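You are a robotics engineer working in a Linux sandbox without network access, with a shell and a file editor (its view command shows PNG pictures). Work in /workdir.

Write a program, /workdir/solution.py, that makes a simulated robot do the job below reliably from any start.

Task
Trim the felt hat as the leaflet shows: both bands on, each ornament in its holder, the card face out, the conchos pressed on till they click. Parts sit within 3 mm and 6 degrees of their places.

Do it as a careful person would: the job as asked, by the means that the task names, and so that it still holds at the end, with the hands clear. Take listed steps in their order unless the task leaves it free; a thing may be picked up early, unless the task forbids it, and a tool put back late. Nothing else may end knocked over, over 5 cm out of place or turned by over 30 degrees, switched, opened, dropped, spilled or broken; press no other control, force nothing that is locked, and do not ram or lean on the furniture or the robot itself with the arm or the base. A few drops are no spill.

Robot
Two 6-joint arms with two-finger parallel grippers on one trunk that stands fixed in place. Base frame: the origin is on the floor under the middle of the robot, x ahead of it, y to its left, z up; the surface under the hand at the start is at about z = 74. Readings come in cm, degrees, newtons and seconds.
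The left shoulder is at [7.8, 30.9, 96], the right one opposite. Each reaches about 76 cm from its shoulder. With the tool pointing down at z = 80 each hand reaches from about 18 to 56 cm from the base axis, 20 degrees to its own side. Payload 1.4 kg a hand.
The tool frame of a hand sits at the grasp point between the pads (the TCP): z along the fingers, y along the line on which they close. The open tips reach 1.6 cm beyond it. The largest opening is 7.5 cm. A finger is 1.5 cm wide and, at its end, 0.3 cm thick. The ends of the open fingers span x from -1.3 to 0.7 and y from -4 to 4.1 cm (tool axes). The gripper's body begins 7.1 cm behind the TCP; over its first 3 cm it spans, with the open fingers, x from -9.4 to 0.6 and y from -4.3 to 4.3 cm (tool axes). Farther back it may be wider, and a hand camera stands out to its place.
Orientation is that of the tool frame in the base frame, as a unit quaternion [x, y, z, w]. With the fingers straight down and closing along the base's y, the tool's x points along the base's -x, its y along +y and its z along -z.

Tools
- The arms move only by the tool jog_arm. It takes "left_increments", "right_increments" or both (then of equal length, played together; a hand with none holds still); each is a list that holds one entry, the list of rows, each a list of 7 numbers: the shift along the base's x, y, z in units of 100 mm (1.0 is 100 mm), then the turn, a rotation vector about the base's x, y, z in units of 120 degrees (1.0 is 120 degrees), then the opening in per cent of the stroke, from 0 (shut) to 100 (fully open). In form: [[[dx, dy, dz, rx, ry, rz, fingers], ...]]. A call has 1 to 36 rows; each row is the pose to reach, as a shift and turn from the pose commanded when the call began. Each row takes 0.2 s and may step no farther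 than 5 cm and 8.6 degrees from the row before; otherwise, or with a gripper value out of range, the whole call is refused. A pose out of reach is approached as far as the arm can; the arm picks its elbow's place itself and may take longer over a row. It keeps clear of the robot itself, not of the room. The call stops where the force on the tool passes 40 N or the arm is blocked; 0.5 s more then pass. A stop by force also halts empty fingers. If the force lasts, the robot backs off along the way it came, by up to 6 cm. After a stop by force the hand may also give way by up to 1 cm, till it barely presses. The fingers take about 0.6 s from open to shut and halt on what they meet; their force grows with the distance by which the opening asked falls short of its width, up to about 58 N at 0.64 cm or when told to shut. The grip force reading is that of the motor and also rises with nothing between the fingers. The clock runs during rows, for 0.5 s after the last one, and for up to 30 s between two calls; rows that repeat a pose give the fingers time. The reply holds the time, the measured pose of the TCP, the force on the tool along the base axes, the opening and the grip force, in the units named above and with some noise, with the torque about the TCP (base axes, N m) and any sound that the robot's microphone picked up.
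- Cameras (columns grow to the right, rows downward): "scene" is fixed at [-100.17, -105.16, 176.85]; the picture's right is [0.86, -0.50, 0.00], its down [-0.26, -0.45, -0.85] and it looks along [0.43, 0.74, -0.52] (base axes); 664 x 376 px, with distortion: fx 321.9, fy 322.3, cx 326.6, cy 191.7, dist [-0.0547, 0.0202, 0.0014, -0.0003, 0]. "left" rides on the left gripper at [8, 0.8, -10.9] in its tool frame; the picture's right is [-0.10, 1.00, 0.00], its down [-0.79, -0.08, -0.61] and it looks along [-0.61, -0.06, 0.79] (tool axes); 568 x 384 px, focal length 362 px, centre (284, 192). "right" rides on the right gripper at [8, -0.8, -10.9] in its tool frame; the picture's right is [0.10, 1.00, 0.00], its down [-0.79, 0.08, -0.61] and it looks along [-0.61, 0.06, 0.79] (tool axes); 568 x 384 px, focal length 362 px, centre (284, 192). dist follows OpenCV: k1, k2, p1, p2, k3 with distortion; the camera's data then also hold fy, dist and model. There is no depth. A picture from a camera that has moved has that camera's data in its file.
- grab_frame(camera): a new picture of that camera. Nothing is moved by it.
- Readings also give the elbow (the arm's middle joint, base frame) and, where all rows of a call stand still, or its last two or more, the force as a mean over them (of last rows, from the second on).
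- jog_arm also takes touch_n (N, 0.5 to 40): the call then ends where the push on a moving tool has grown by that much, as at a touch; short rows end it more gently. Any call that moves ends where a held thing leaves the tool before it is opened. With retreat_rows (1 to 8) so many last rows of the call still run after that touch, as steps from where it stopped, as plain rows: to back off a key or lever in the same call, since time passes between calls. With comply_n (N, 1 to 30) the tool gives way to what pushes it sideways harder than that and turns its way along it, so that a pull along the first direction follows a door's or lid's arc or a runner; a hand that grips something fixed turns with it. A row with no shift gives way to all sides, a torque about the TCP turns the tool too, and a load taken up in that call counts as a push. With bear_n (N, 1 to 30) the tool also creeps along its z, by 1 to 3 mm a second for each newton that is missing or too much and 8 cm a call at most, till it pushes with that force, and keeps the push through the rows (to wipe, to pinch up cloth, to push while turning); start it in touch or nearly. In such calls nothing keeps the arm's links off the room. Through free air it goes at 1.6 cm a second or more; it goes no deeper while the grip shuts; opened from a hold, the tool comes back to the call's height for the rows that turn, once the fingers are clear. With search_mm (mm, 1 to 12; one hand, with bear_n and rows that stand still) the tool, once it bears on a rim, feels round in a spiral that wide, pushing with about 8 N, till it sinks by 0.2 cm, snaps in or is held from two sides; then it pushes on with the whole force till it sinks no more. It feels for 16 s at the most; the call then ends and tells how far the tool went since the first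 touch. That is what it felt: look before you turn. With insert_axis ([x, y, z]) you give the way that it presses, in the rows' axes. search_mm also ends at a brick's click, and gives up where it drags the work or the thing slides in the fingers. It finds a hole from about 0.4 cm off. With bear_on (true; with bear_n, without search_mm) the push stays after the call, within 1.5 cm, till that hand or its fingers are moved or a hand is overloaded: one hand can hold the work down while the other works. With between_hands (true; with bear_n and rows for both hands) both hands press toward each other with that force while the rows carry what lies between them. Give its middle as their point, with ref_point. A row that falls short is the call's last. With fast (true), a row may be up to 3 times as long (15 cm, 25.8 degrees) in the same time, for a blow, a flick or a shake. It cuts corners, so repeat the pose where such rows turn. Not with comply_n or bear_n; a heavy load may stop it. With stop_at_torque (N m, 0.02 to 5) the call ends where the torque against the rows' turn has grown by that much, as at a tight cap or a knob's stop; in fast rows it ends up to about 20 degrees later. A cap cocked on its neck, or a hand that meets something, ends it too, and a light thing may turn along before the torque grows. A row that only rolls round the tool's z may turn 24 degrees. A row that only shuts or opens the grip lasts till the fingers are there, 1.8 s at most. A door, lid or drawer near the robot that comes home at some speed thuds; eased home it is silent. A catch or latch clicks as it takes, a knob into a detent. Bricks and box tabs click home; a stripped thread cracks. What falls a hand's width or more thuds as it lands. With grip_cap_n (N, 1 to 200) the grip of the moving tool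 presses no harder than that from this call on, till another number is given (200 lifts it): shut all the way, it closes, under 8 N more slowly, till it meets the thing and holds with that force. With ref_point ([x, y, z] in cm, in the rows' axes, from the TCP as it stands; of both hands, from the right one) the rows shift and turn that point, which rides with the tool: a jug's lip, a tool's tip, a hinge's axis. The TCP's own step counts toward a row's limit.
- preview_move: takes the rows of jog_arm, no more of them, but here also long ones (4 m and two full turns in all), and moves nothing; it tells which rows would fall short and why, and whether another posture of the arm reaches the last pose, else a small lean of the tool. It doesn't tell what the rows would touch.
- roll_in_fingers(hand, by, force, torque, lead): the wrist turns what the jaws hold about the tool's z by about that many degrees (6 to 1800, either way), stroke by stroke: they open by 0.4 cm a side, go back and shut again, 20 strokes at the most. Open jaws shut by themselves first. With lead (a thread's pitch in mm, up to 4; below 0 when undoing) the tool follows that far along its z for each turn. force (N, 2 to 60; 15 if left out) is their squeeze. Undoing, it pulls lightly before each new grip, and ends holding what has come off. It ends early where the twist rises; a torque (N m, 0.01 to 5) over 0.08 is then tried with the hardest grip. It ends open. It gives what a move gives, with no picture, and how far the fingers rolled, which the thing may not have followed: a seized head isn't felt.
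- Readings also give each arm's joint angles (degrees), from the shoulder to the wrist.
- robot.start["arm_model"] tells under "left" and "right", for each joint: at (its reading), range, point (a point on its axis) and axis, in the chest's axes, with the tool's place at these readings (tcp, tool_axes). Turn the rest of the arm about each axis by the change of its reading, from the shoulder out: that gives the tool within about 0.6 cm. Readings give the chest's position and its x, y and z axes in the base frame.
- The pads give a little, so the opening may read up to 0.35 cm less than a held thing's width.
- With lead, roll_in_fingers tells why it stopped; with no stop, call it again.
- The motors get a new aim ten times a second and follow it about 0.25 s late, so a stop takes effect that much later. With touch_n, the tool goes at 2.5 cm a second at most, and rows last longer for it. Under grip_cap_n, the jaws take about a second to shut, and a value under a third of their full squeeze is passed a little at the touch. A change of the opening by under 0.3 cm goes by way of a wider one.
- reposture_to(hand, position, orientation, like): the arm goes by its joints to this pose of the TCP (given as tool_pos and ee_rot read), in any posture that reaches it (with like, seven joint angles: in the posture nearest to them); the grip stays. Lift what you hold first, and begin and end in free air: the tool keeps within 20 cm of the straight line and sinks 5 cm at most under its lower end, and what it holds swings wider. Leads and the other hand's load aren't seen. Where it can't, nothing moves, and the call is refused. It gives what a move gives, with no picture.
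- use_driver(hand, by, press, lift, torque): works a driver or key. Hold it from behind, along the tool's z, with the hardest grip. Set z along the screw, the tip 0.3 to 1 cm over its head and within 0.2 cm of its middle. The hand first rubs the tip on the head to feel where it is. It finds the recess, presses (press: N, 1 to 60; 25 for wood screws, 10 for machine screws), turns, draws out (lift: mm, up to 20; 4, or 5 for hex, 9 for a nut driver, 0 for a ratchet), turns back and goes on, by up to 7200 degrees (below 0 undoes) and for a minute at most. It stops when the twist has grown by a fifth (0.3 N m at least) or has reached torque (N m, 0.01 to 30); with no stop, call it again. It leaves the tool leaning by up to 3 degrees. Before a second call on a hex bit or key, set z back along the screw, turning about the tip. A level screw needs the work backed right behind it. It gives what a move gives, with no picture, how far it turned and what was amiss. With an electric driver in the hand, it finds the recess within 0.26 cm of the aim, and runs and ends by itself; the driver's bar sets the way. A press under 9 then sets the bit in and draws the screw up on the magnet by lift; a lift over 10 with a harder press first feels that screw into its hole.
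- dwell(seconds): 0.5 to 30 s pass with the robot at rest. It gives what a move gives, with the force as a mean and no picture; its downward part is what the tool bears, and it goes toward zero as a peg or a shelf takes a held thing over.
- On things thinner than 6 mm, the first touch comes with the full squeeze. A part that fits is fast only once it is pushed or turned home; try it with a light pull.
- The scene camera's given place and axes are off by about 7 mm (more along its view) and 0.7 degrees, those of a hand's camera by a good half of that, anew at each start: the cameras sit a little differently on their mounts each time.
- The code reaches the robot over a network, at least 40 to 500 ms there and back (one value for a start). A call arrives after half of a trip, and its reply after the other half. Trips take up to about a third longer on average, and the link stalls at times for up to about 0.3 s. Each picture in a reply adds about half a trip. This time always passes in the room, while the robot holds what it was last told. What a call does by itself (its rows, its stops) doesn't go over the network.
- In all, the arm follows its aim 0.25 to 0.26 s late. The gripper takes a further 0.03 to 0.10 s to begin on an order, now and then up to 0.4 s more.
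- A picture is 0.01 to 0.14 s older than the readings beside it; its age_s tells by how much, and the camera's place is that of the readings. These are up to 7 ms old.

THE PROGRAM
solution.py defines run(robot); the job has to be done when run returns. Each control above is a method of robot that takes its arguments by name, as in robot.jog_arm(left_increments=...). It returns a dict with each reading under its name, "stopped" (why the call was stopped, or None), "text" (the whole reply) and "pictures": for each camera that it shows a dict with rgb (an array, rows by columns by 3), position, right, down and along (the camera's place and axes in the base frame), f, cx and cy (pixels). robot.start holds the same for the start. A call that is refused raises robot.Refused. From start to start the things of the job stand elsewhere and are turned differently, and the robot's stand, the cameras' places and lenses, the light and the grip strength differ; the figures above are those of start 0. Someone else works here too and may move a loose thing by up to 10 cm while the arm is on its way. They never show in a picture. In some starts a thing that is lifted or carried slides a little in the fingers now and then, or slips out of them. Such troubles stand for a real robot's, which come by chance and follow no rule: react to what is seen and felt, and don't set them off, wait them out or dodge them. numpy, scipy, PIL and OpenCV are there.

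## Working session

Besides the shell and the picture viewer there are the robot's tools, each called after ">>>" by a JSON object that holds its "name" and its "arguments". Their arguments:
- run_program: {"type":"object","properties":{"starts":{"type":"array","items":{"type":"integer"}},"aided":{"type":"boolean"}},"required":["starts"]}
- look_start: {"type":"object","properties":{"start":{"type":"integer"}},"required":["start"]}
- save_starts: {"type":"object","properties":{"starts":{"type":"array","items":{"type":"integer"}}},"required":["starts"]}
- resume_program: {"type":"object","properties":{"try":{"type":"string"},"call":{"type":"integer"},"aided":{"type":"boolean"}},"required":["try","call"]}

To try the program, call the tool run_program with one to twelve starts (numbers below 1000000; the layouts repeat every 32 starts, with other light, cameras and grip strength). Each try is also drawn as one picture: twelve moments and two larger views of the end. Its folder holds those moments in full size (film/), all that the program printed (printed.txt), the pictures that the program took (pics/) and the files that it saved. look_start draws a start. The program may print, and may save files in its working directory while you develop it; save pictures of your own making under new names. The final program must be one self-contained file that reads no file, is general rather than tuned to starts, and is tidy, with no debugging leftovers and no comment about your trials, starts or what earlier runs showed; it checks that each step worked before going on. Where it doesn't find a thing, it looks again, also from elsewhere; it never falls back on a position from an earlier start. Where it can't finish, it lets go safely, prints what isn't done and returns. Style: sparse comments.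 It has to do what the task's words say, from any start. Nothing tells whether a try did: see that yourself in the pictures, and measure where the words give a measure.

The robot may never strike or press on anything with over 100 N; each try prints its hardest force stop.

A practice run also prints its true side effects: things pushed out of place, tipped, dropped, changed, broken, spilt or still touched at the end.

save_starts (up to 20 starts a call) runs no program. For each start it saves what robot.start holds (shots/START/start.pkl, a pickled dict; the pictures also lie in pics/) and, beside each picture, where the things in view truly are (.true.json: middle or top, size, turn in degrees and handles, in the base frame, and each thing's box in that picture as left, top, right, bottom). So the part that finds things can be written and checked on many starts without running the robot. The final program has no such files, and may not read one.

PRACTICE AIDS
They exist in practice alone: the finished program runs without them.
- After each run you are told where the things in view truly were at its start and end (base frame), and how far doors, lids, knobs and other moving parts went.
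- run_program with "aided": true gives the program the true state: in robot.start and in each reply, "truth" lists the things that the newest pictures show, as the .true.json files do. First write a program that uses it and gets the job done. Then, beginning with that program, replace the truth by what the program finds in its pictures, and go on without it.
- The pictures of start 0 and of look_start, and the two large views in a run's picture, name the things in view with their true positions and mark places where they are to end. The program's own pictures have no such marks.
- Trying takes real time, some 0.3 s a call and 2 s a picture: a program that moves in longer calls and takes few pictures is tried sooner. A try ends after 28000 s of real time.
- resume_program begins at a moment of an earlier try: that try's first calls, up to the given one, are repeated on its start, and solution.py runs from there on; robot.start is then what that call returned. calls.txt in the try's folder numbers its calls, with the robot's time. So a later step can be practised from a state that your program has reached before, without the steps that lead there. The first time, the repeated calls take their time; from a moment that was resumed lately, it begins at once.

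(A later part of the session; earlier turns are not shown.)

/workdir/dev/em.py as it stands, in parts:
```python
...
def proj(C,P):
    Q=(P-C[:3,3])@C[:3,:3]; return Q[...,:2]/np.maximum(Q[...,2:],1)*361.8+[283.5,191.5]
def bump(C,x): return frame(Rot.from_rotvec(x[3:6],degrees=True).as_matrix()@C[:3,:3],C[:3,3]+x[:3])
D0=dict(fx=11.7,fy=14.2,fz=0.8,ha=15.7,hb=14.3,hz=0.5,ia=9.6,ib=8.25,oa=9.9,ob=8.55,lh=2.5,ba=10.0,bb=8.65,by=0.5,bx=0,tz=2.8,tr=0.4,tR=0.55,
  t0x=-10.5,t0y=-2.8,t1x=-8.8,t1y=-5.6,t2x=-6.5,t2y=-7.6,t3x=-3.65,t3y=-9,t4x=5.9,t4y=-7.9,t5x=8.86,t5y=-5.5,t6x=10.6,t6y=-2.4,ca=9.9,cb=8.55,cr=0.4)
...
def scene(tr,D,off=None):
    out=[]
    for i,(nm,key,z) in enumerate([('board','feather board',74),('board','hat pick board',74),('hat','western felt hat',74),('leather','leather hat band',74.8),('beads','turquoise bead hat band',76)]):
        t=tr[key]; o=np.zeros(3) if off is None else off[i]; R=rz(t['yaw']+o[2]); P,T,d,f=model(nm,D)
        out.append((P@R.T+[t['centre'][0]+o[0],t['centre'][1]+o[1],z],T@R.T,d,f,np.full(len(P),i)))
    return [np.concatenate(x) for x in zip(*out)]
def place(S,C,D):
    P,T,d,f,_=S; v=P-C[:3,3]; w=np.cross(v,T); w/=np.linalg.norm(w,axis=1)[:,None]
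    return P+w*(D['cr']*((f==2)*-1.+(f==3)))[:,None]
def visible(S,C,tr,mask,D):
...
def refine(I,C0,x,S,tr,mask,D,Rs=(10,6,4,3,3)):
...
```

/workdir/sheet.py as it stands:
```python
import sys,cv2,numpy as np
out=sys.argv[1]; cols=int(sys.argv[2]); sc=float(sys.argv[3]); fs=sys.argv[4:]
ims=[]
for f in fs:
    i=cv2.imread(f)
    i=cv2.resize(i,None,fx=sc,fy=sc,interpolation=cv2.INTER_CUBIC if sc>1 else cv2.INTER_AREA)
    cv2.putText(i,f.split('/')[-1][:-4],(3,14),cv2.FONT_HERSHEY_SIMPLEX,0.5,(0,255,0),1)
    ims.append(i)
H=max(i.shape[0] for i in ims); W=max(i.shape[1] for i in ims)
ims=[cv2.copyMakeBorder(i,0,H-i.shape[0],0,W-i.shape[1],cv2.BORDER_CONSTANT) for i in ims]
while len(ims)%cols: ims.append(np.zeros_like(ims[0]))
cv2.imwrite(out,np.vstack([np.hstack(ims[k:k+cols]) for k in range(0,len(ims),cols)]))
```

View /workdir/start0/pics/000_scene.png

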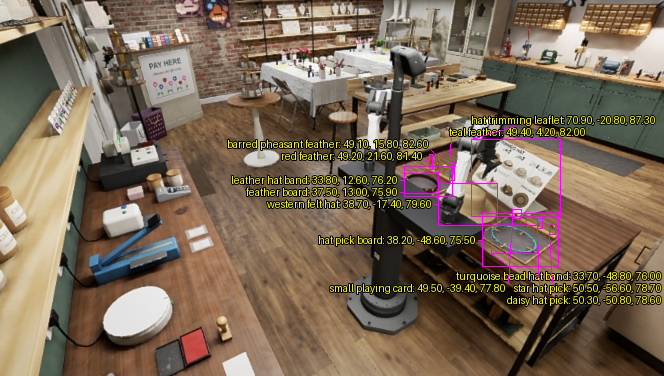

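```bash
cd /workdir; ls runs/006_start30 runs/006_start30/film runs/005_start3/pics runs/004_start3/pics; cat shots/3/pics/000_scene.true.json | head -120
```

```text
runs/004_start3/pics:
000_left.json
000_left.png
000_right.json
000_right.png
000_scene.json
000_scene.png
002_right.json
002_right.png
005_right.json
005_right.png
007_right.json
007_right.png
009_right.json
009_right.png
011_right.json
011_right.png
014_right.json
014_right.png
016_right.json
016_right.png
019_right.json
019_right.png
021_right.json
021_right.png
023_right.json
023_right.png
026_right.json
026_right.png
028_right.json
028_right.png
031_left.json
031_left.png
033_left.json
033_left.png
035_left.json
035_left.png

runs/005_start3/pics:
000_left.json
000_left.png
000_right.json
000_right.png
000_scene.json
000_scene.png
003_right.json
003_right.png
006_right.json
006_right.png
008_right.json
008_right.png
010_right.json
010_right.png
013_right.json
013_right.png
015_right.json
015_right.png
017_right.json
017_right.png
020_right.json
020_right.png
023_right.json
023_right.png
026_right.json
026_right.png
028_right.json
028_right.png

runs/006_start30:
calls.txt
film
film.png
log.pkl
pics
printed.txt
solution.py

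runs/006_start30/film:
00_0s.png
01_14s.png
02_25s.png
03_32s.png
04_45s.png
05_57s.png
06_70s.png
07_83s.png
08_96s.png
09_101s.png
10_115s.png
11_125s.png
{"time_s": 0.0, "things": [{"name": "western felt hat", "centre": [36.2, -14.2, 79.6], "size": [32.2, 29.4, 11.2], "yaw": -90.0, "tilt": 0, "foot_top_z": [74.0, 85.2], "box": [455, 173, 515, 218]}, {"name": "leather hat band", "centre": [27.2, 17.4, 76.2], "size": [22.1, 18.6, 2.8], "yaw": -95.0, "tilt": 0, "foot_top_z": [74.8, 77.6], "box": [413, 160, 447, 182]}, {"name": "turquoise bead hat band", "centre": [27.5, -47.3, 76.0], "size": [20.6, 17.9, 0.8], "yaw": -81.0, "tilt": 0, "foot_top_z": [75.6, 76.4], "box": [512, 225, 554, 254]}, {"name": "barred pheasant feather", "centre": [42.8, 19.3, 82.6], "size": [2.5, 0.4, 15.6], "yaw": -95.0, "tilt": 2, "foot_top_z": [74.8, 90.4], "box": [445, 140, 450, 159]}, {"name": "teal feather", "centre": [42.1, 7.7, 82.0], "size": [2.5, 0.4, 14.3], "yaw": -95.0, "tilt": 1, "foot_top_z": [74.8, 89.1], "box": [460, 152, 466, 169]}, {"name": "red feather", "centre": [43.3, 25.1, 81.4], "size": [2.5, 0.4, 13.2], "yaw": -95.0, "tilt": 2, "foot_top_z": [74.8, 88.0], "box": [438, 139, 442, 154]}, {"name": "dried button flower", "centre": [42.4, 13.5, 80.3], "size": [2.1, 2.1, 11.0], "yaw": -95.0, "tilt": 1, "foot_top_z": [74.8, 85.9]}, {"name": "heart hat pick", "centre": [43.3, -41.7, 78.5], "size": [2.1, 0.6, 7.4], "yaw": -81.0, "tilt": 4, "foot_top_z": [74.7, 82.2]}, {"name": "daisy hat pick", "centre": [44.2, -47.4, 78.6], "size": [2.2, 0.6, 7.7], "yaw": -81.0, "tilt": 4, "foot_top_z": [74.7, 82.6]}, {"name": "small playing card", "centre": [42.1, -36.2, 77.8], "size": [3.8, 0.1, 6.0], "yaw": -81.0, "tilt": 2, "foot_top_z": [74.8, 80.8], "box": [525, 204, 534, 213]}, {"name": "silver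 concho", "centre": [53.3, 19.1, 74.5], "size": [2.4, 2.4, 1.0], "yaw": 161.0, "tilt": 0, "foot_top_z": [74.0, 75.0]}, {"name": "silver concho", "centre": [49.7, 8.8, 74.5], "size": [2.4, 2.4, 1.0], "yaw": 60.0, "tilt": 0, "foot_top_z": [74.0, 75.0]}, {"name": "hat pick board", "centre": [32.0, -46.6, 75.5], "size": [25.0, 30.0, 3.0], "yaw": -81.0, "tilt": 0, "foot_top_z": [74.0, 77.0], "box": [505, 208, 571, 268]}, {"name": "hat trimming leaflet", "centre": [64.5, -13.6, 87.3], "size": [42.0, 19.3, 26.5], "yaw": -87.0, "tilt": 0, "foot_top_z": [74.0, 100.5], "box": [473, 119, 571, 203]}, {"name": "feather board", "centre": [31.0, 17.5, 75.9], "size": [25.0, 30.0, 3.8], "yaw": -95.0, "tilt": 0, "foot_top_z": [74.0, 77.8], "box": [425, 151, 467, 185]}]}
```

```bash
cd /workdir; ls runs/006_start30/pics/*.png | wc -l; python sheet.py tmp/a.png 3 1 $(ls runs/006_start30/pics/*left.png | sed -n '2,17p' | awk 'NR%2==1' | head -9); python sheet.py tmp/b.png 3 1 $(ls runs/006_start30/pics/*right.png | sed -n '2,19p' | awk 'NR%2==1' | head -9)
```

```text
44
```

View /workdir/tmp/a.png

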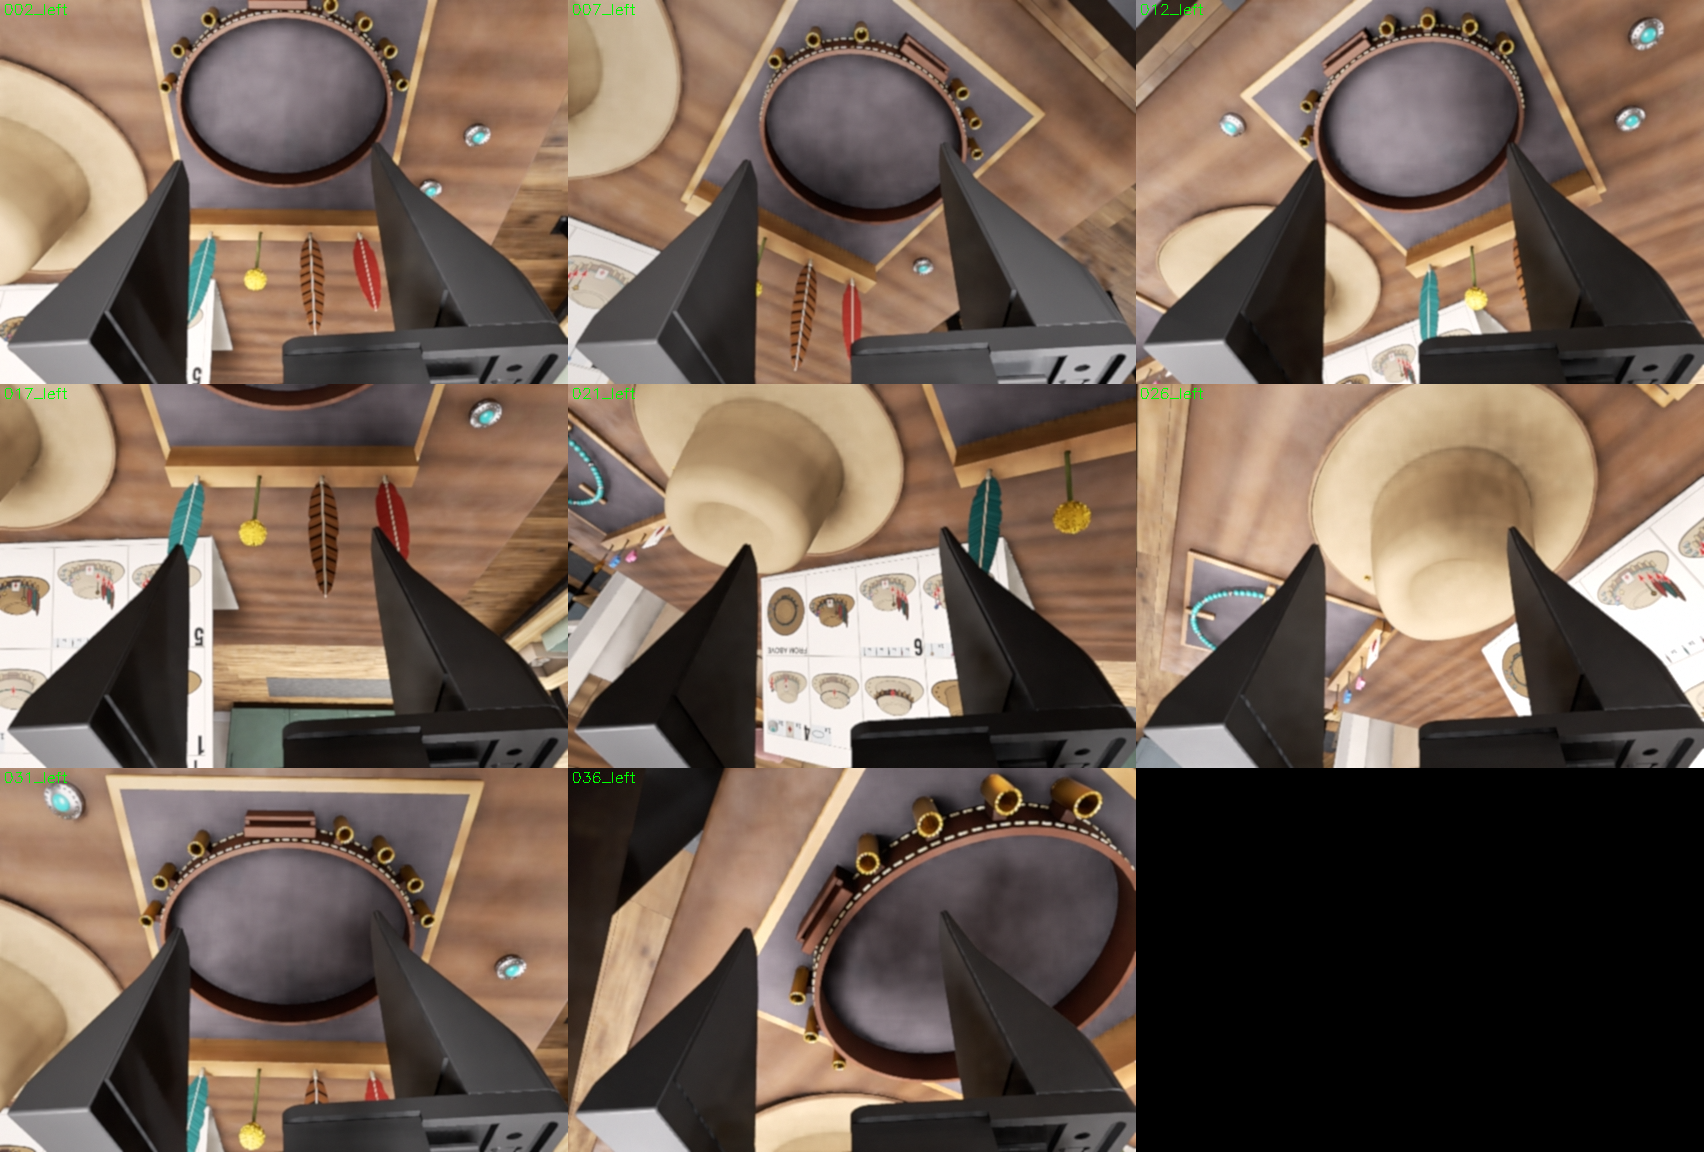

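View /workdir/tmp/b.png

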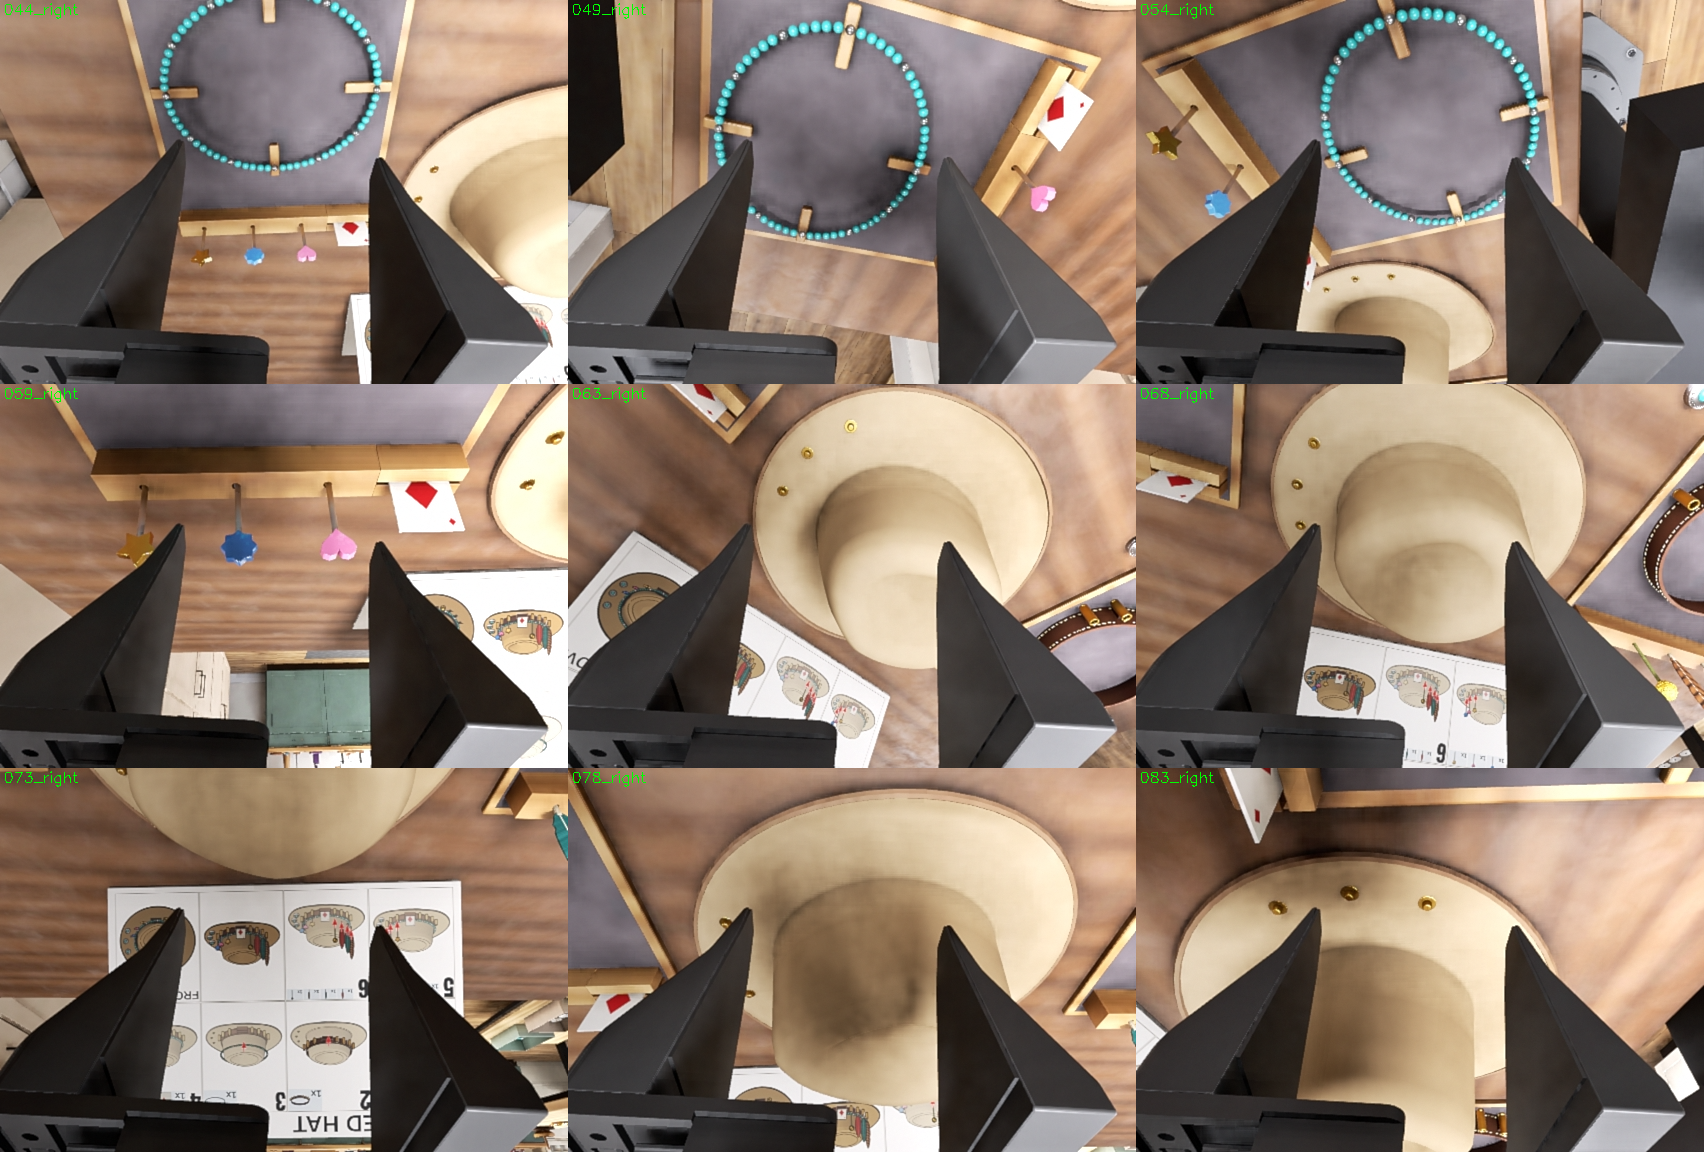

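```bash
cd /workdir; cat > dev/j1.py <<'EOF'
import sys; sys.path.insert(0,'/workdir/dev')
from em import *
F=[f for f in pickle.load(open('tmp/fits.pkl','rb'))]
D=dict(D0); keys=[k for k in D if k not in('bx',)]
off={s:np.zeros((5,3)) for s in (2,19,30)}; si={2:0,19:1,30:2}
for f in F: f['I']=cv2.GaussianBlur(f['rgb'].astype(np.float32),(0,0),0.6)
nk=len(keys)
for it in range(7):
    SS={s:scene([f for f in F if f['s']==s][0]['tr'],D,off[s]) for s in off}
    SD={s:[] for s in off}
    for s in off:
        tr=[f for f in F if f['s']==s][0]['tr']
        for k in keys:
            D2=dict(D); D2[k]+=0.01; SD[s].append((scene(tr,D2,off[s]),D2))
        for j in range(15):
            o=off[s].copy(); o.flat[j]+=0.01; SD[s].append((scene(tr,D,o),D))
    N=nk+45+6*len(F); H=np.zeros((N,N)); g=np.zeros(N); tot=0;sq=0
    for n,f in enumerate(F):
        S=SS[f['s']]
        x,sc,cor=refine(f['I'],f['C0'],f['x'],S,f['tr'],f['mask'],D,(6,4,3) if it<3 else (3,))
        f['x']=x; f['sc']=sc; b=nk+45+6*n
        w0=np.array([1/1.5]*3+[1/4]*3)*.5; H[b:b+6,b:b+6]+=np.diag(w0**2); g[b:b+6]+=w0**2*x
        if cor is None: continue
        idx,t,nn=cor; C=bump(f['C0'],x)
        res=lambda S,D,C:((proj(C,place(S,C,D)[idx])-t)*nn).sum(1)
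        r=res(S,D,C); J=[(res(S2,D2,C)-r)/.01 for S2,D2 in SD[f['s']]]+[(res(S,D,bump(f['C0'],x+np.eye(6)[j]*.01))-r)/.01 for j in range(6)]
        J=np.array(J).T; w=1/(1+(r/.6)**2); ix=np.r_[np.arange(nk),nk+15*si[f['s']]+np.arange(15),b+np.arange(6)]
        H[np.ix_(ix,ix)]+=J.T@(J*w[:,None]); g[ix]+=J.T@(w*r); tot+=w.sum(); sq+=(w*r*r).sum()
        f['H']=J[:,-6:].T@(J[:,-6:]*w[:,None])
    for j,k in enumerate(keys): H[j,j]+=1; g[j]+=D[k]-D0[k]
    for s in off:
        w=np.tile([1/.04,1/.04,1/.3],5)**2; b=nk+15*si[s]; H[b:b+15,b:b+15]+=np.diag(w); g[b:b+15]+=w*off[s].ravel()
    d=-np.linalg.solve(H,g)
    for j,k in enumerate(keys): D[k]+=d[j]
    for s in off: off[s]+=d[nk+15*si[s]:][:15].reshape(5,3)
    for n,f in enumerate(F): f['x']=f['x']+d[nk+45+6*n:][:6]
    print(it,tot,np.sqrt(sq/tot),flush=True)
print({k:round(v,2) for k,v in D.items()}); print(off)
for f in F: del f['I']
pickle.dump((F,D,off),open('tmp/fits2.pkl','wb'))
EOF
export OMP_NUM_THREADS=1 OPENBLAS_NUM_THREADS=1; time timeout 550 python dev/j1.py
```

```text
0 7398.277990552851 0.5066719701673283
1 8820.841588285772 0.4203373460923788
2 9394.289867223224 0.38944063396752543
3 9864.61559033732 0.35695214944970405
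4 10083.616070745109 0.34159352718940994
5 10189.348601805403 0.3341162704383708
6 10289.989300074541 0.3308623217100642
{'fx': np.float64(11.77), 'fy': np.float64(14.31), 'fz': np.float64(0.71), 'ha': np.float64(16.01), 'hb': np.float64(14.53), 'hz': np.float64(0.3), 'ia': np.float64(9.62), 'ib': np.float64(8.21), 'oa': np.float64(10.18), 'ob': np.float64(8.8), 'lh': np.float64(2.62), 'ba': np.float64(10.0), 'bb': np.float64(8.65), 'by': np.float64(0.45), 'bx': 0, 'tz': np.float64(2.59), 'tr': np.float64(0.37), 'tR': np.float64(0.55), 't0x': np.float64(-10.55), 't0y': np.float64(-2.84), 't1x': np.float64(-8.92), 't1y': np.float64(-5.67), 't2x': np.float64(-6.48), 't2y': np.float64(-7.79), 't3x': np.float64(-3.58), 't3y': np.float64(-9.09), 't4x': np.float64(6.19), 't4y': np.float64(-7.96), 't5x': np.float64(9.06), 't5y': np.float64(-5.5), 't6x': np.float64(10.71), 't6y': np.float64(-2.32), 'ca': np.float64(9.99), 'cb': np.float64(8.61), 'cr': np.float64(0.34)}
{2: array([[-0.  , -0.04,  0.11],
       [ 0.01, -0.02,  0.48],
       [ 0.02,  0.03, -0.01],
       [ 0.  ,  0.07, -0.04],
       [-0.04, -0.04,  0.19]]), 19: array([[-0.01, -0.06,  0.15],
       [ 0.02,  0.  ,  0.28],
       [ 0.02, -0.01,  0.03],
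       [ 0.  ,  0.05,  0.01],
       [-0.04,  0.02,  0.2 ]]), 30: array([[-0.01, -0.06, -0.2 ],
       [ 0.03,  0.01,  0.56],
       [ 0.02, -0.01, -0.01],
       [-0.  ,  0.06, -0.31],
       [-0.04,  0.01,  0.31]])}
real	0m21.810s
user	0m20.788s
sys	0m0.962s
```

```bash
cd /workdir; cat > dev/ov.py <<'EOF'
import sys; sys.path.insert(0,'/workdir/dev')
from em import *
F,D,off=pickle.load(open('tmp/fits2.pkl','rb'))
out=[]
for s,i in eval(sys.argv[1]):
    f=[f for f in F if f['s']==s and f['i']==i][0]; S=scene(f['tr'],D,off[s]); C=bump(f['C0'],f['x'])
    ok=visible(S,C,f['tr'],f['mask'],D); u=proj(C,place(S,C,D))[ok]
    I=cv2.resize(f['rgb'],None,fx=3,fy=3,interpolation=cv2.INTER_CUBIC)
    for p in u: cv2.circle(I,tuple(np.round((p*3+1)).astype(int)),1,(0,255,0),-1)
    out.append(I[:800,200:1600])
cv2.imwrite('tmp/a.png',np.vstack(out)[...,::-1])
for f in F:
    sd=np.sqrt(np.diag(np.linalg.inv(f.get('H',np.zeros((6,6)))/0.8**2+np.eye(6)*1e-2)))
    print(f['s'],f['i'],f['h'][0],np.round(f['q']).astype(int),f['x'],f['sc'],np.round(sd[3:].max(),1))
EOF
python dev/ov.py "[(30,14),(30,29)]"
```

```text
2 0 l [-18   0 105  76   0  17] [-0.06 -0.03  0.51  1.4   0.75 -0.58] 195 0.2
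2 1 l [-17   8 100  85  -4  17] [ 0.14 -0.15  0.48  1.3   0.39 -0.95] 157 0.2
2 2 l [-25   3 107  71   0  59] [ 0.03 -0.51 -0.02  2.32  0.59 -0.57] 186 0.1
2 3 l [-23   9 100  72   0  97] [-0.14 -0.69 -0.34  2.3   0.29 -0.93] 175 0.1
2 4 l [-12  -2 111  71   0 -23] [-0.08  0.07  0.59  1.09  0.78 -0.82] 210 0.1
2 5 l [-10   4 106  71   0 -65] [-0.07  0.13  0.55  0.96  0.71 -0.73] 221 0.1
2 6 l [-15   5 103  55   5  14] [ 1.24 -0.33  1.36  1.94  4.35 -0.13] 82 0.2
2 7 l [-25  11  96  63  26  26] [ 1.27 -0.23  1.32  1.91  4.12 -0.2 ] 64 0.3
2 8 l [-24  12  95  55 -15  -1] [ 2.45  0.18 -1.15  0.63  2.96 -1.72] 59 0.2
2 9 l [-36  24  78  53  -2  -3] [ 0.79  1.38 -1.7  -0.44  1.65 -0.56] 39 0.5
2 10 l [-46  28  70  71  -2 -13] [-0.28  1.79 -1.72 -0.55 -0.61 -0.39] 63 0.2
2 11 l [-42  24  83  73   0  21] [ 0.84  0.6  -0.68  0.65  0.7  -1.27] 99 0.2
2 12 l [-20   1 123  57   0  20] [-0.07 -0.15  0.38  1.66  0.67 -0.72] 194 0.1
2 13 l [-20   7 132  49  -3  20] [ 0.17 -0.12  0.39  1.68  0.53 -0.58] 74 0.3
2 14 l [-25   6 136  39   0 -34] [-0.01  0.31  0.46  1.2   0.65 -0.4 ] 106 0.1
2 15 l [-17   3 138  39   0  76] [ 0.05 -0.4  -0.06  1.92  0.89 -0.83] 117 0.1
2 16 r [-24  -1 106  76   0  25] [-0.63 -0.65  0.38  0.6  -0.73  1.25] 203 0.1
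2 17 r [-17  -5 118  67   0 -17] [-0.59  0.01  0.42  0.07 -0.78  0.9 ] 180 0.1
2 18 r [-15   3 116  62   0 -60] [-0.69  0.38  0.38 -0.29 -1.21  0.99] 202 0.1
2 19 r [-31   2 112  66   0  65] [-0.39 -0.84  0.12  0.82 -0.95  1.52] 206 0.1
2 20 r [-28   8 110  63   0 102] [-0.58 -0.74  0.25  0.59 -1.23  0.83] 206 0.1
2 21 r [-28  16 101  55  26  30] [ 0.07 -0.89  0.5   0.51  0.74  1.83] 62 0.2
2 22 r [-18  16 115  26   8  17] [-0.77 -0.07  0.57 -0.25  0.99  0.63] 49 0.5
2 23 r [  4   5 116  47 -11  17] [-0.13 -0.84  0.88  1.09  0.9   1.93] 97 0.3
2 24 r [16 20 84 75  0 33] [ 0.85 -0.   -0.51 -0.04  0.37  1.91] 74 0.2
2 25 r [20 25 82 73  0 69] [-0.79  1.42 -0.36 -2.86  0.06 -1.8 ] 47 0.3
2 26 r [28 18 85 77  0 -8] [-0.67 -0.01 -0.4   0.05 -1.68  1.18] 78 0.3
2 27 r [ 34  22  78  79   0 -34] [-0.58  0.41 -0.05 -0.75 -0.97  1.09] 117 0.1
2 28 r [ 34  19  84  58 -13 -32] [ 0.68  1.22 -0.45 -1.57  0.82  1.26] 19 5.2
2 29 r [ 35  27  80  73  -1 -65] [-0.36  0.5  -0.45 -1.18 -1.1   0.71] 86 0.3
2 30 r [ 35   9 117  46  -5 -35] [-0.69 -1.38 -0.88 -0.59 -2.09  5.25] 56 0.3
2 31 r [ 12  11 114  47   7  48] [-0.03 -0.6  -0.5   1.82 -0.22  0.7 ] 58 0.3
2 32 r [  9  25 111  44   9  80] [ 0.58 -0.02  0.07 -0.6   0.92  1.88] 64 0.2
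19 0 l [-18   1 104  76   0  17] [-0.44 -0.1  -0.16 -1.96 -2.55  0.67] 182 0.2
19 1 l [-17   8 100  85  -4  16] [-0.46 -0.06 -0.47 -1.88 -2.98  0.73] 191 0.2
19 2 l [-25   3 107  71  -1  60] [-0.43 -0.31  0.09 -1.58 -2.    0.61] 193 0.1
19 3 l [-23   8 100  72   0  97] [-0.81 -0.42  0.29 -1.32 -2.19  0.18] 192 0.1
19 4 l [-12  -2 111  71   0 -23] [-0.38 -0.14 -0.3  -2.   -2.84  0.32] 195 0.1
19 5 l [-10   4 105  71   0 -65] [-0.68 -0.22 -0.25 -2.13 -3.01  0.47] 192 0.1
19 6 l [-16   4 103  55   5  14] [ 1.22 -1.    1.34 -0.76  1.15  0.91] 64 0.2
19 7 l [-25  10  97  62  25  26] [ 1.2  -0.95  1.12 -1.53  1.45  1.03] 58 0.4
19 8 l [-24  11  95  54 -15  -1] [ 2.52 -0.46  1.51 -1.83  3.38 -0.02] 46 0.6
19 9 l [-36  23  79  53  -2  -3] [ 0.86  0.99 -0.94 -3.92  0.99 -0.1 ] 44 0.6
19 10 l [-46  28  71  71  -2 -13] [-0.9   0.79 -2.23 -4.94 -1.35  0.79] 103 0.2
19 11 l [-42  24  84  73  -1  21] [ 0.3   0.   -1.2  -3.53 -0.33  0.12] 98 0.2
19 12 l [-20   0 123  58   0  20] [-0.46 -0.25 -0.22 -1.78 -2.44  0.45] 193 0.1
19 13 l [-20   7 133  49  -3  20] [-0.3  -0.13 -0.35 -1.61 -2.37  0.96] 77 0.3
19 14 l [-25   5 136  40  -1 -34] [-0.55 -0.2  -0.39 -2.53 -2.02  0.74] 109 0.1
19 15 l [-17   2 139  39   0  76] [-0.49  0.02  0.3  -1.45 -2.25  0.36] 128 0.1
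19 16 r [-23  -2 106  76   0  24] [ 1.3   0.2   0.51 -1.6   4.89  1.75] 218 0.2
19 17 r [-16  -5 119  67   0 -19] [ 0.97 -0.    0.08 -2.41  4.7   1.65] 181 0.1
19 18 r [-13   1 117  62   0 -61] [ 0.11  0.14 -0.86 -2.9   3.74  1.69] 190 0.1
19 19 r [-30   1 113  66   0  64] [ 1.56  0.72  0.26 -0.96  4.81  1.86] 192 0.1
19 20 r [-27   7 111  63   0 102] [ 1.08  1.15 -0.12 -1.36  4.71  1.36] 205 0.1
19 21 r [-27  15 103  55  26  30] [ 1.63  0.65  0.6  -1.45  6.32  1.8 ] 81 0.2
19 22 r [-17  14 116  25   8  16] [ 1.33  0.3   0.57 -1.69  6.59  0.55] 51 0.5
19 23 r [  5   4 116  47 -11  15] [ 1.37  0.08  0.78 -3.45  4.54  1.47] 93 0.2
19 24 r [16 20 85 74 -1 33] [ 2.51  0.69 -0.48 -4.83  3.58  2.76] 59 0.2
19 25 r [20 25 82 73  0 69] [  0.42   4.53   0.4  -11.54   2.39   0.35] 42 8.7
19 26 r [28 18 85 77  0 -8] [ 1.14 -1.28 -0.99 -3.53  1.36  1.66] 68 0.3
19 27 r [ 34  21  78  80   0 -33] [ 1.44 -0.61 -0.6  -5.24  1.32  1.86] 80 0.3
19 28 r [ 34  19  84  58 -13 -32] [-1.06 -1.2  -0.05 -3.42  2.38  1.19] 8 8.3
19 29 r [ 35  27  79  73  -1 -65] [ 0.69 -0.38 -0.43 -5.06  0.33  1.38] 81 0.3
19 30 r [ 35   9 118  46  -5 -35] [ 0.85  0.1   0.27 -5.31  1.34  1.06] 62 0.2
19 31 r [ 12  11 114  47   7  48] [ 0.09  2.84  0.82 -7.28  4.93 -3.4 ] 46 0.4
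19 32 r [  9  24 111  44   9  80] [ 2.52  1.42  0.57 -5.99  6.3   3.05] 73 0.3
30 0 l [-16   1 104  76   1  16] [-0.11 -0.5   0.15 -1.17  0.44  5.57] 181 0.2
30 1 l [-15   8 101  85  -3  15] [-0.11 -0.38  0.06 -0.18 -0.09  5.75] 140 0.2
30 2 l [-23   2 108  71  -1  57] [ 0.55 -0.36  0.31 -0.88  0.99  5.73] 183 0.1
30 3 l [-22   8 101  71   0  95] [ 0.79 -0.09  0.17 -0.83  0.87  5.38] 177 0.1
30 4 l [ -9  -2 112  71   0 -25] [-0.66 -0.27 -0.08 -1.52  0.23  5.5 ] 213 0.1
30 5 l [ -7   4 106  71   0 -68] [-0.91  0.39 -0.41 -2.03  0.27  5.51] 213 0.1
30 6 l [-14   4 103  54   4  12] [ 1.59 -0.6   1.21 -2.45  4.42  5.26] 77 0.2
30 7 l [-23  10  98  62  25  23] [ 1.73 -0.33  0.98 -2.51  3.14  4.91] 51 0.3
30 8 l [-22  10  96  55 -15  -2] [ 1.9  -0.05 -1.28 -2.93  4.8   3.46] 62 0.3
30 9 l [-35  23  80  53  -3  -4] [ 1.86  0.33 -1.64 -3.4   5.17  3.56] 42 0.7
30 10 l [-45  26  73  70  -3 -14] [-0.04  0.54 -1.42 -1.72  2.52  5.15] 91 0.2
30 11 l [-41  23  85  73   0  20] [ 0.3  -0.06 -0.96 -1.28  1.67  5.45] 83 0.2
30 12 l [-17   0 124  57   0  18] [-0.06 -0.49  0.1  -1.14  0.59  5.6 ] 190 0.1
30 13 l [-18   6 134  49  -2  18] [ 0.33 -0.46  0.12 -0.17  0.97  6.04] 75 0.3
30 14 l [-22   5 137  39  -1 -37] [-0.82  0.24 -0.31 -1.39  0.82  5.91] 112 0.1
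30 15 l [-14   3 139  39   0  73] [ 0.85 -0.15  0.26 -1.09  0.95  5.47] 125 0.1
30 16 r [-27  -3 108  76   0  27] [ 0.43  0.31 -0.09  2.25 -0.34 -3.98] 186 0.1
30 17 r [-20  -6 120  68   0 -14] [ 0.76  0.27  0.13  2.02 -0.48 -4.01] 183 0.1
30 18 r [-17   0 118  62   0 -57] [ 0.91 -0.28  0.27  1.81 -0.73 -4.1 ] 189 0.1
30 19 r [-34   1 114  66   0  69] [-0.41  0.31 -0.61  2.18 -1.3  -3.78] 205 0.1
30 20 r [-32   7 111  63   0 105] [-1.13 -0.19 -0.53  2.03 -1.12 -4.23] 219 0.1
30 21 r [-31  15 102  56  26  33] [ 0.54  0.31  0.5   3.25  1.74 -2.99] 58 0.5
30 22 r [-20  14 117  26   9  19] [-0.14  1.31  0.35  2.4   0.98 -4.08] 47 0.4
30 23 r [  2   2 118  46 -10  19] [ 0.39  0.12  0.1   3.49  1.35 -2.87] 81 0.2
30 24 r [15 23 80 76 -1 34] [ 1.66 -0.26 -1.07  2.33  3.15 -1.64] 61 0.2
30 25 r [18 29 77 75  0 70] [-0.44  1.45 -0.65 -2.28 -0.66  0.38] 49 9.3
30 26 r [26 21 81 78  0 -6] [-0.16 -0.03 -0.92  2.41  1.16 -4.3 ] 69 0.2
30 27 r [ 32  24  75  80   0 -31] [ 1.97 -1.47 -0.01  3.24  3.66 -2.75] 87 0.2
30 29 r [ 33  30  75  74  -1 -62] [-2.63  1.09 -2.14 -3.08 -3.89  1.25] 39 0.5
30 30 r [ 32  12 114  47  -4 -32] [-0.27  0.77 -0.9   0.69  0.05 -2.38] 57 0.3
30 31 r [ 10  14 110  48   7  49] [ 0.58  0.86 -0.25  0.87  3.85 -3.08] 59 0.2
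30 32 r [  8  27 106  45   9  82] [ 0.45  0.25 -0.72  0.34  4.67 -2.57] 56 0.3
```

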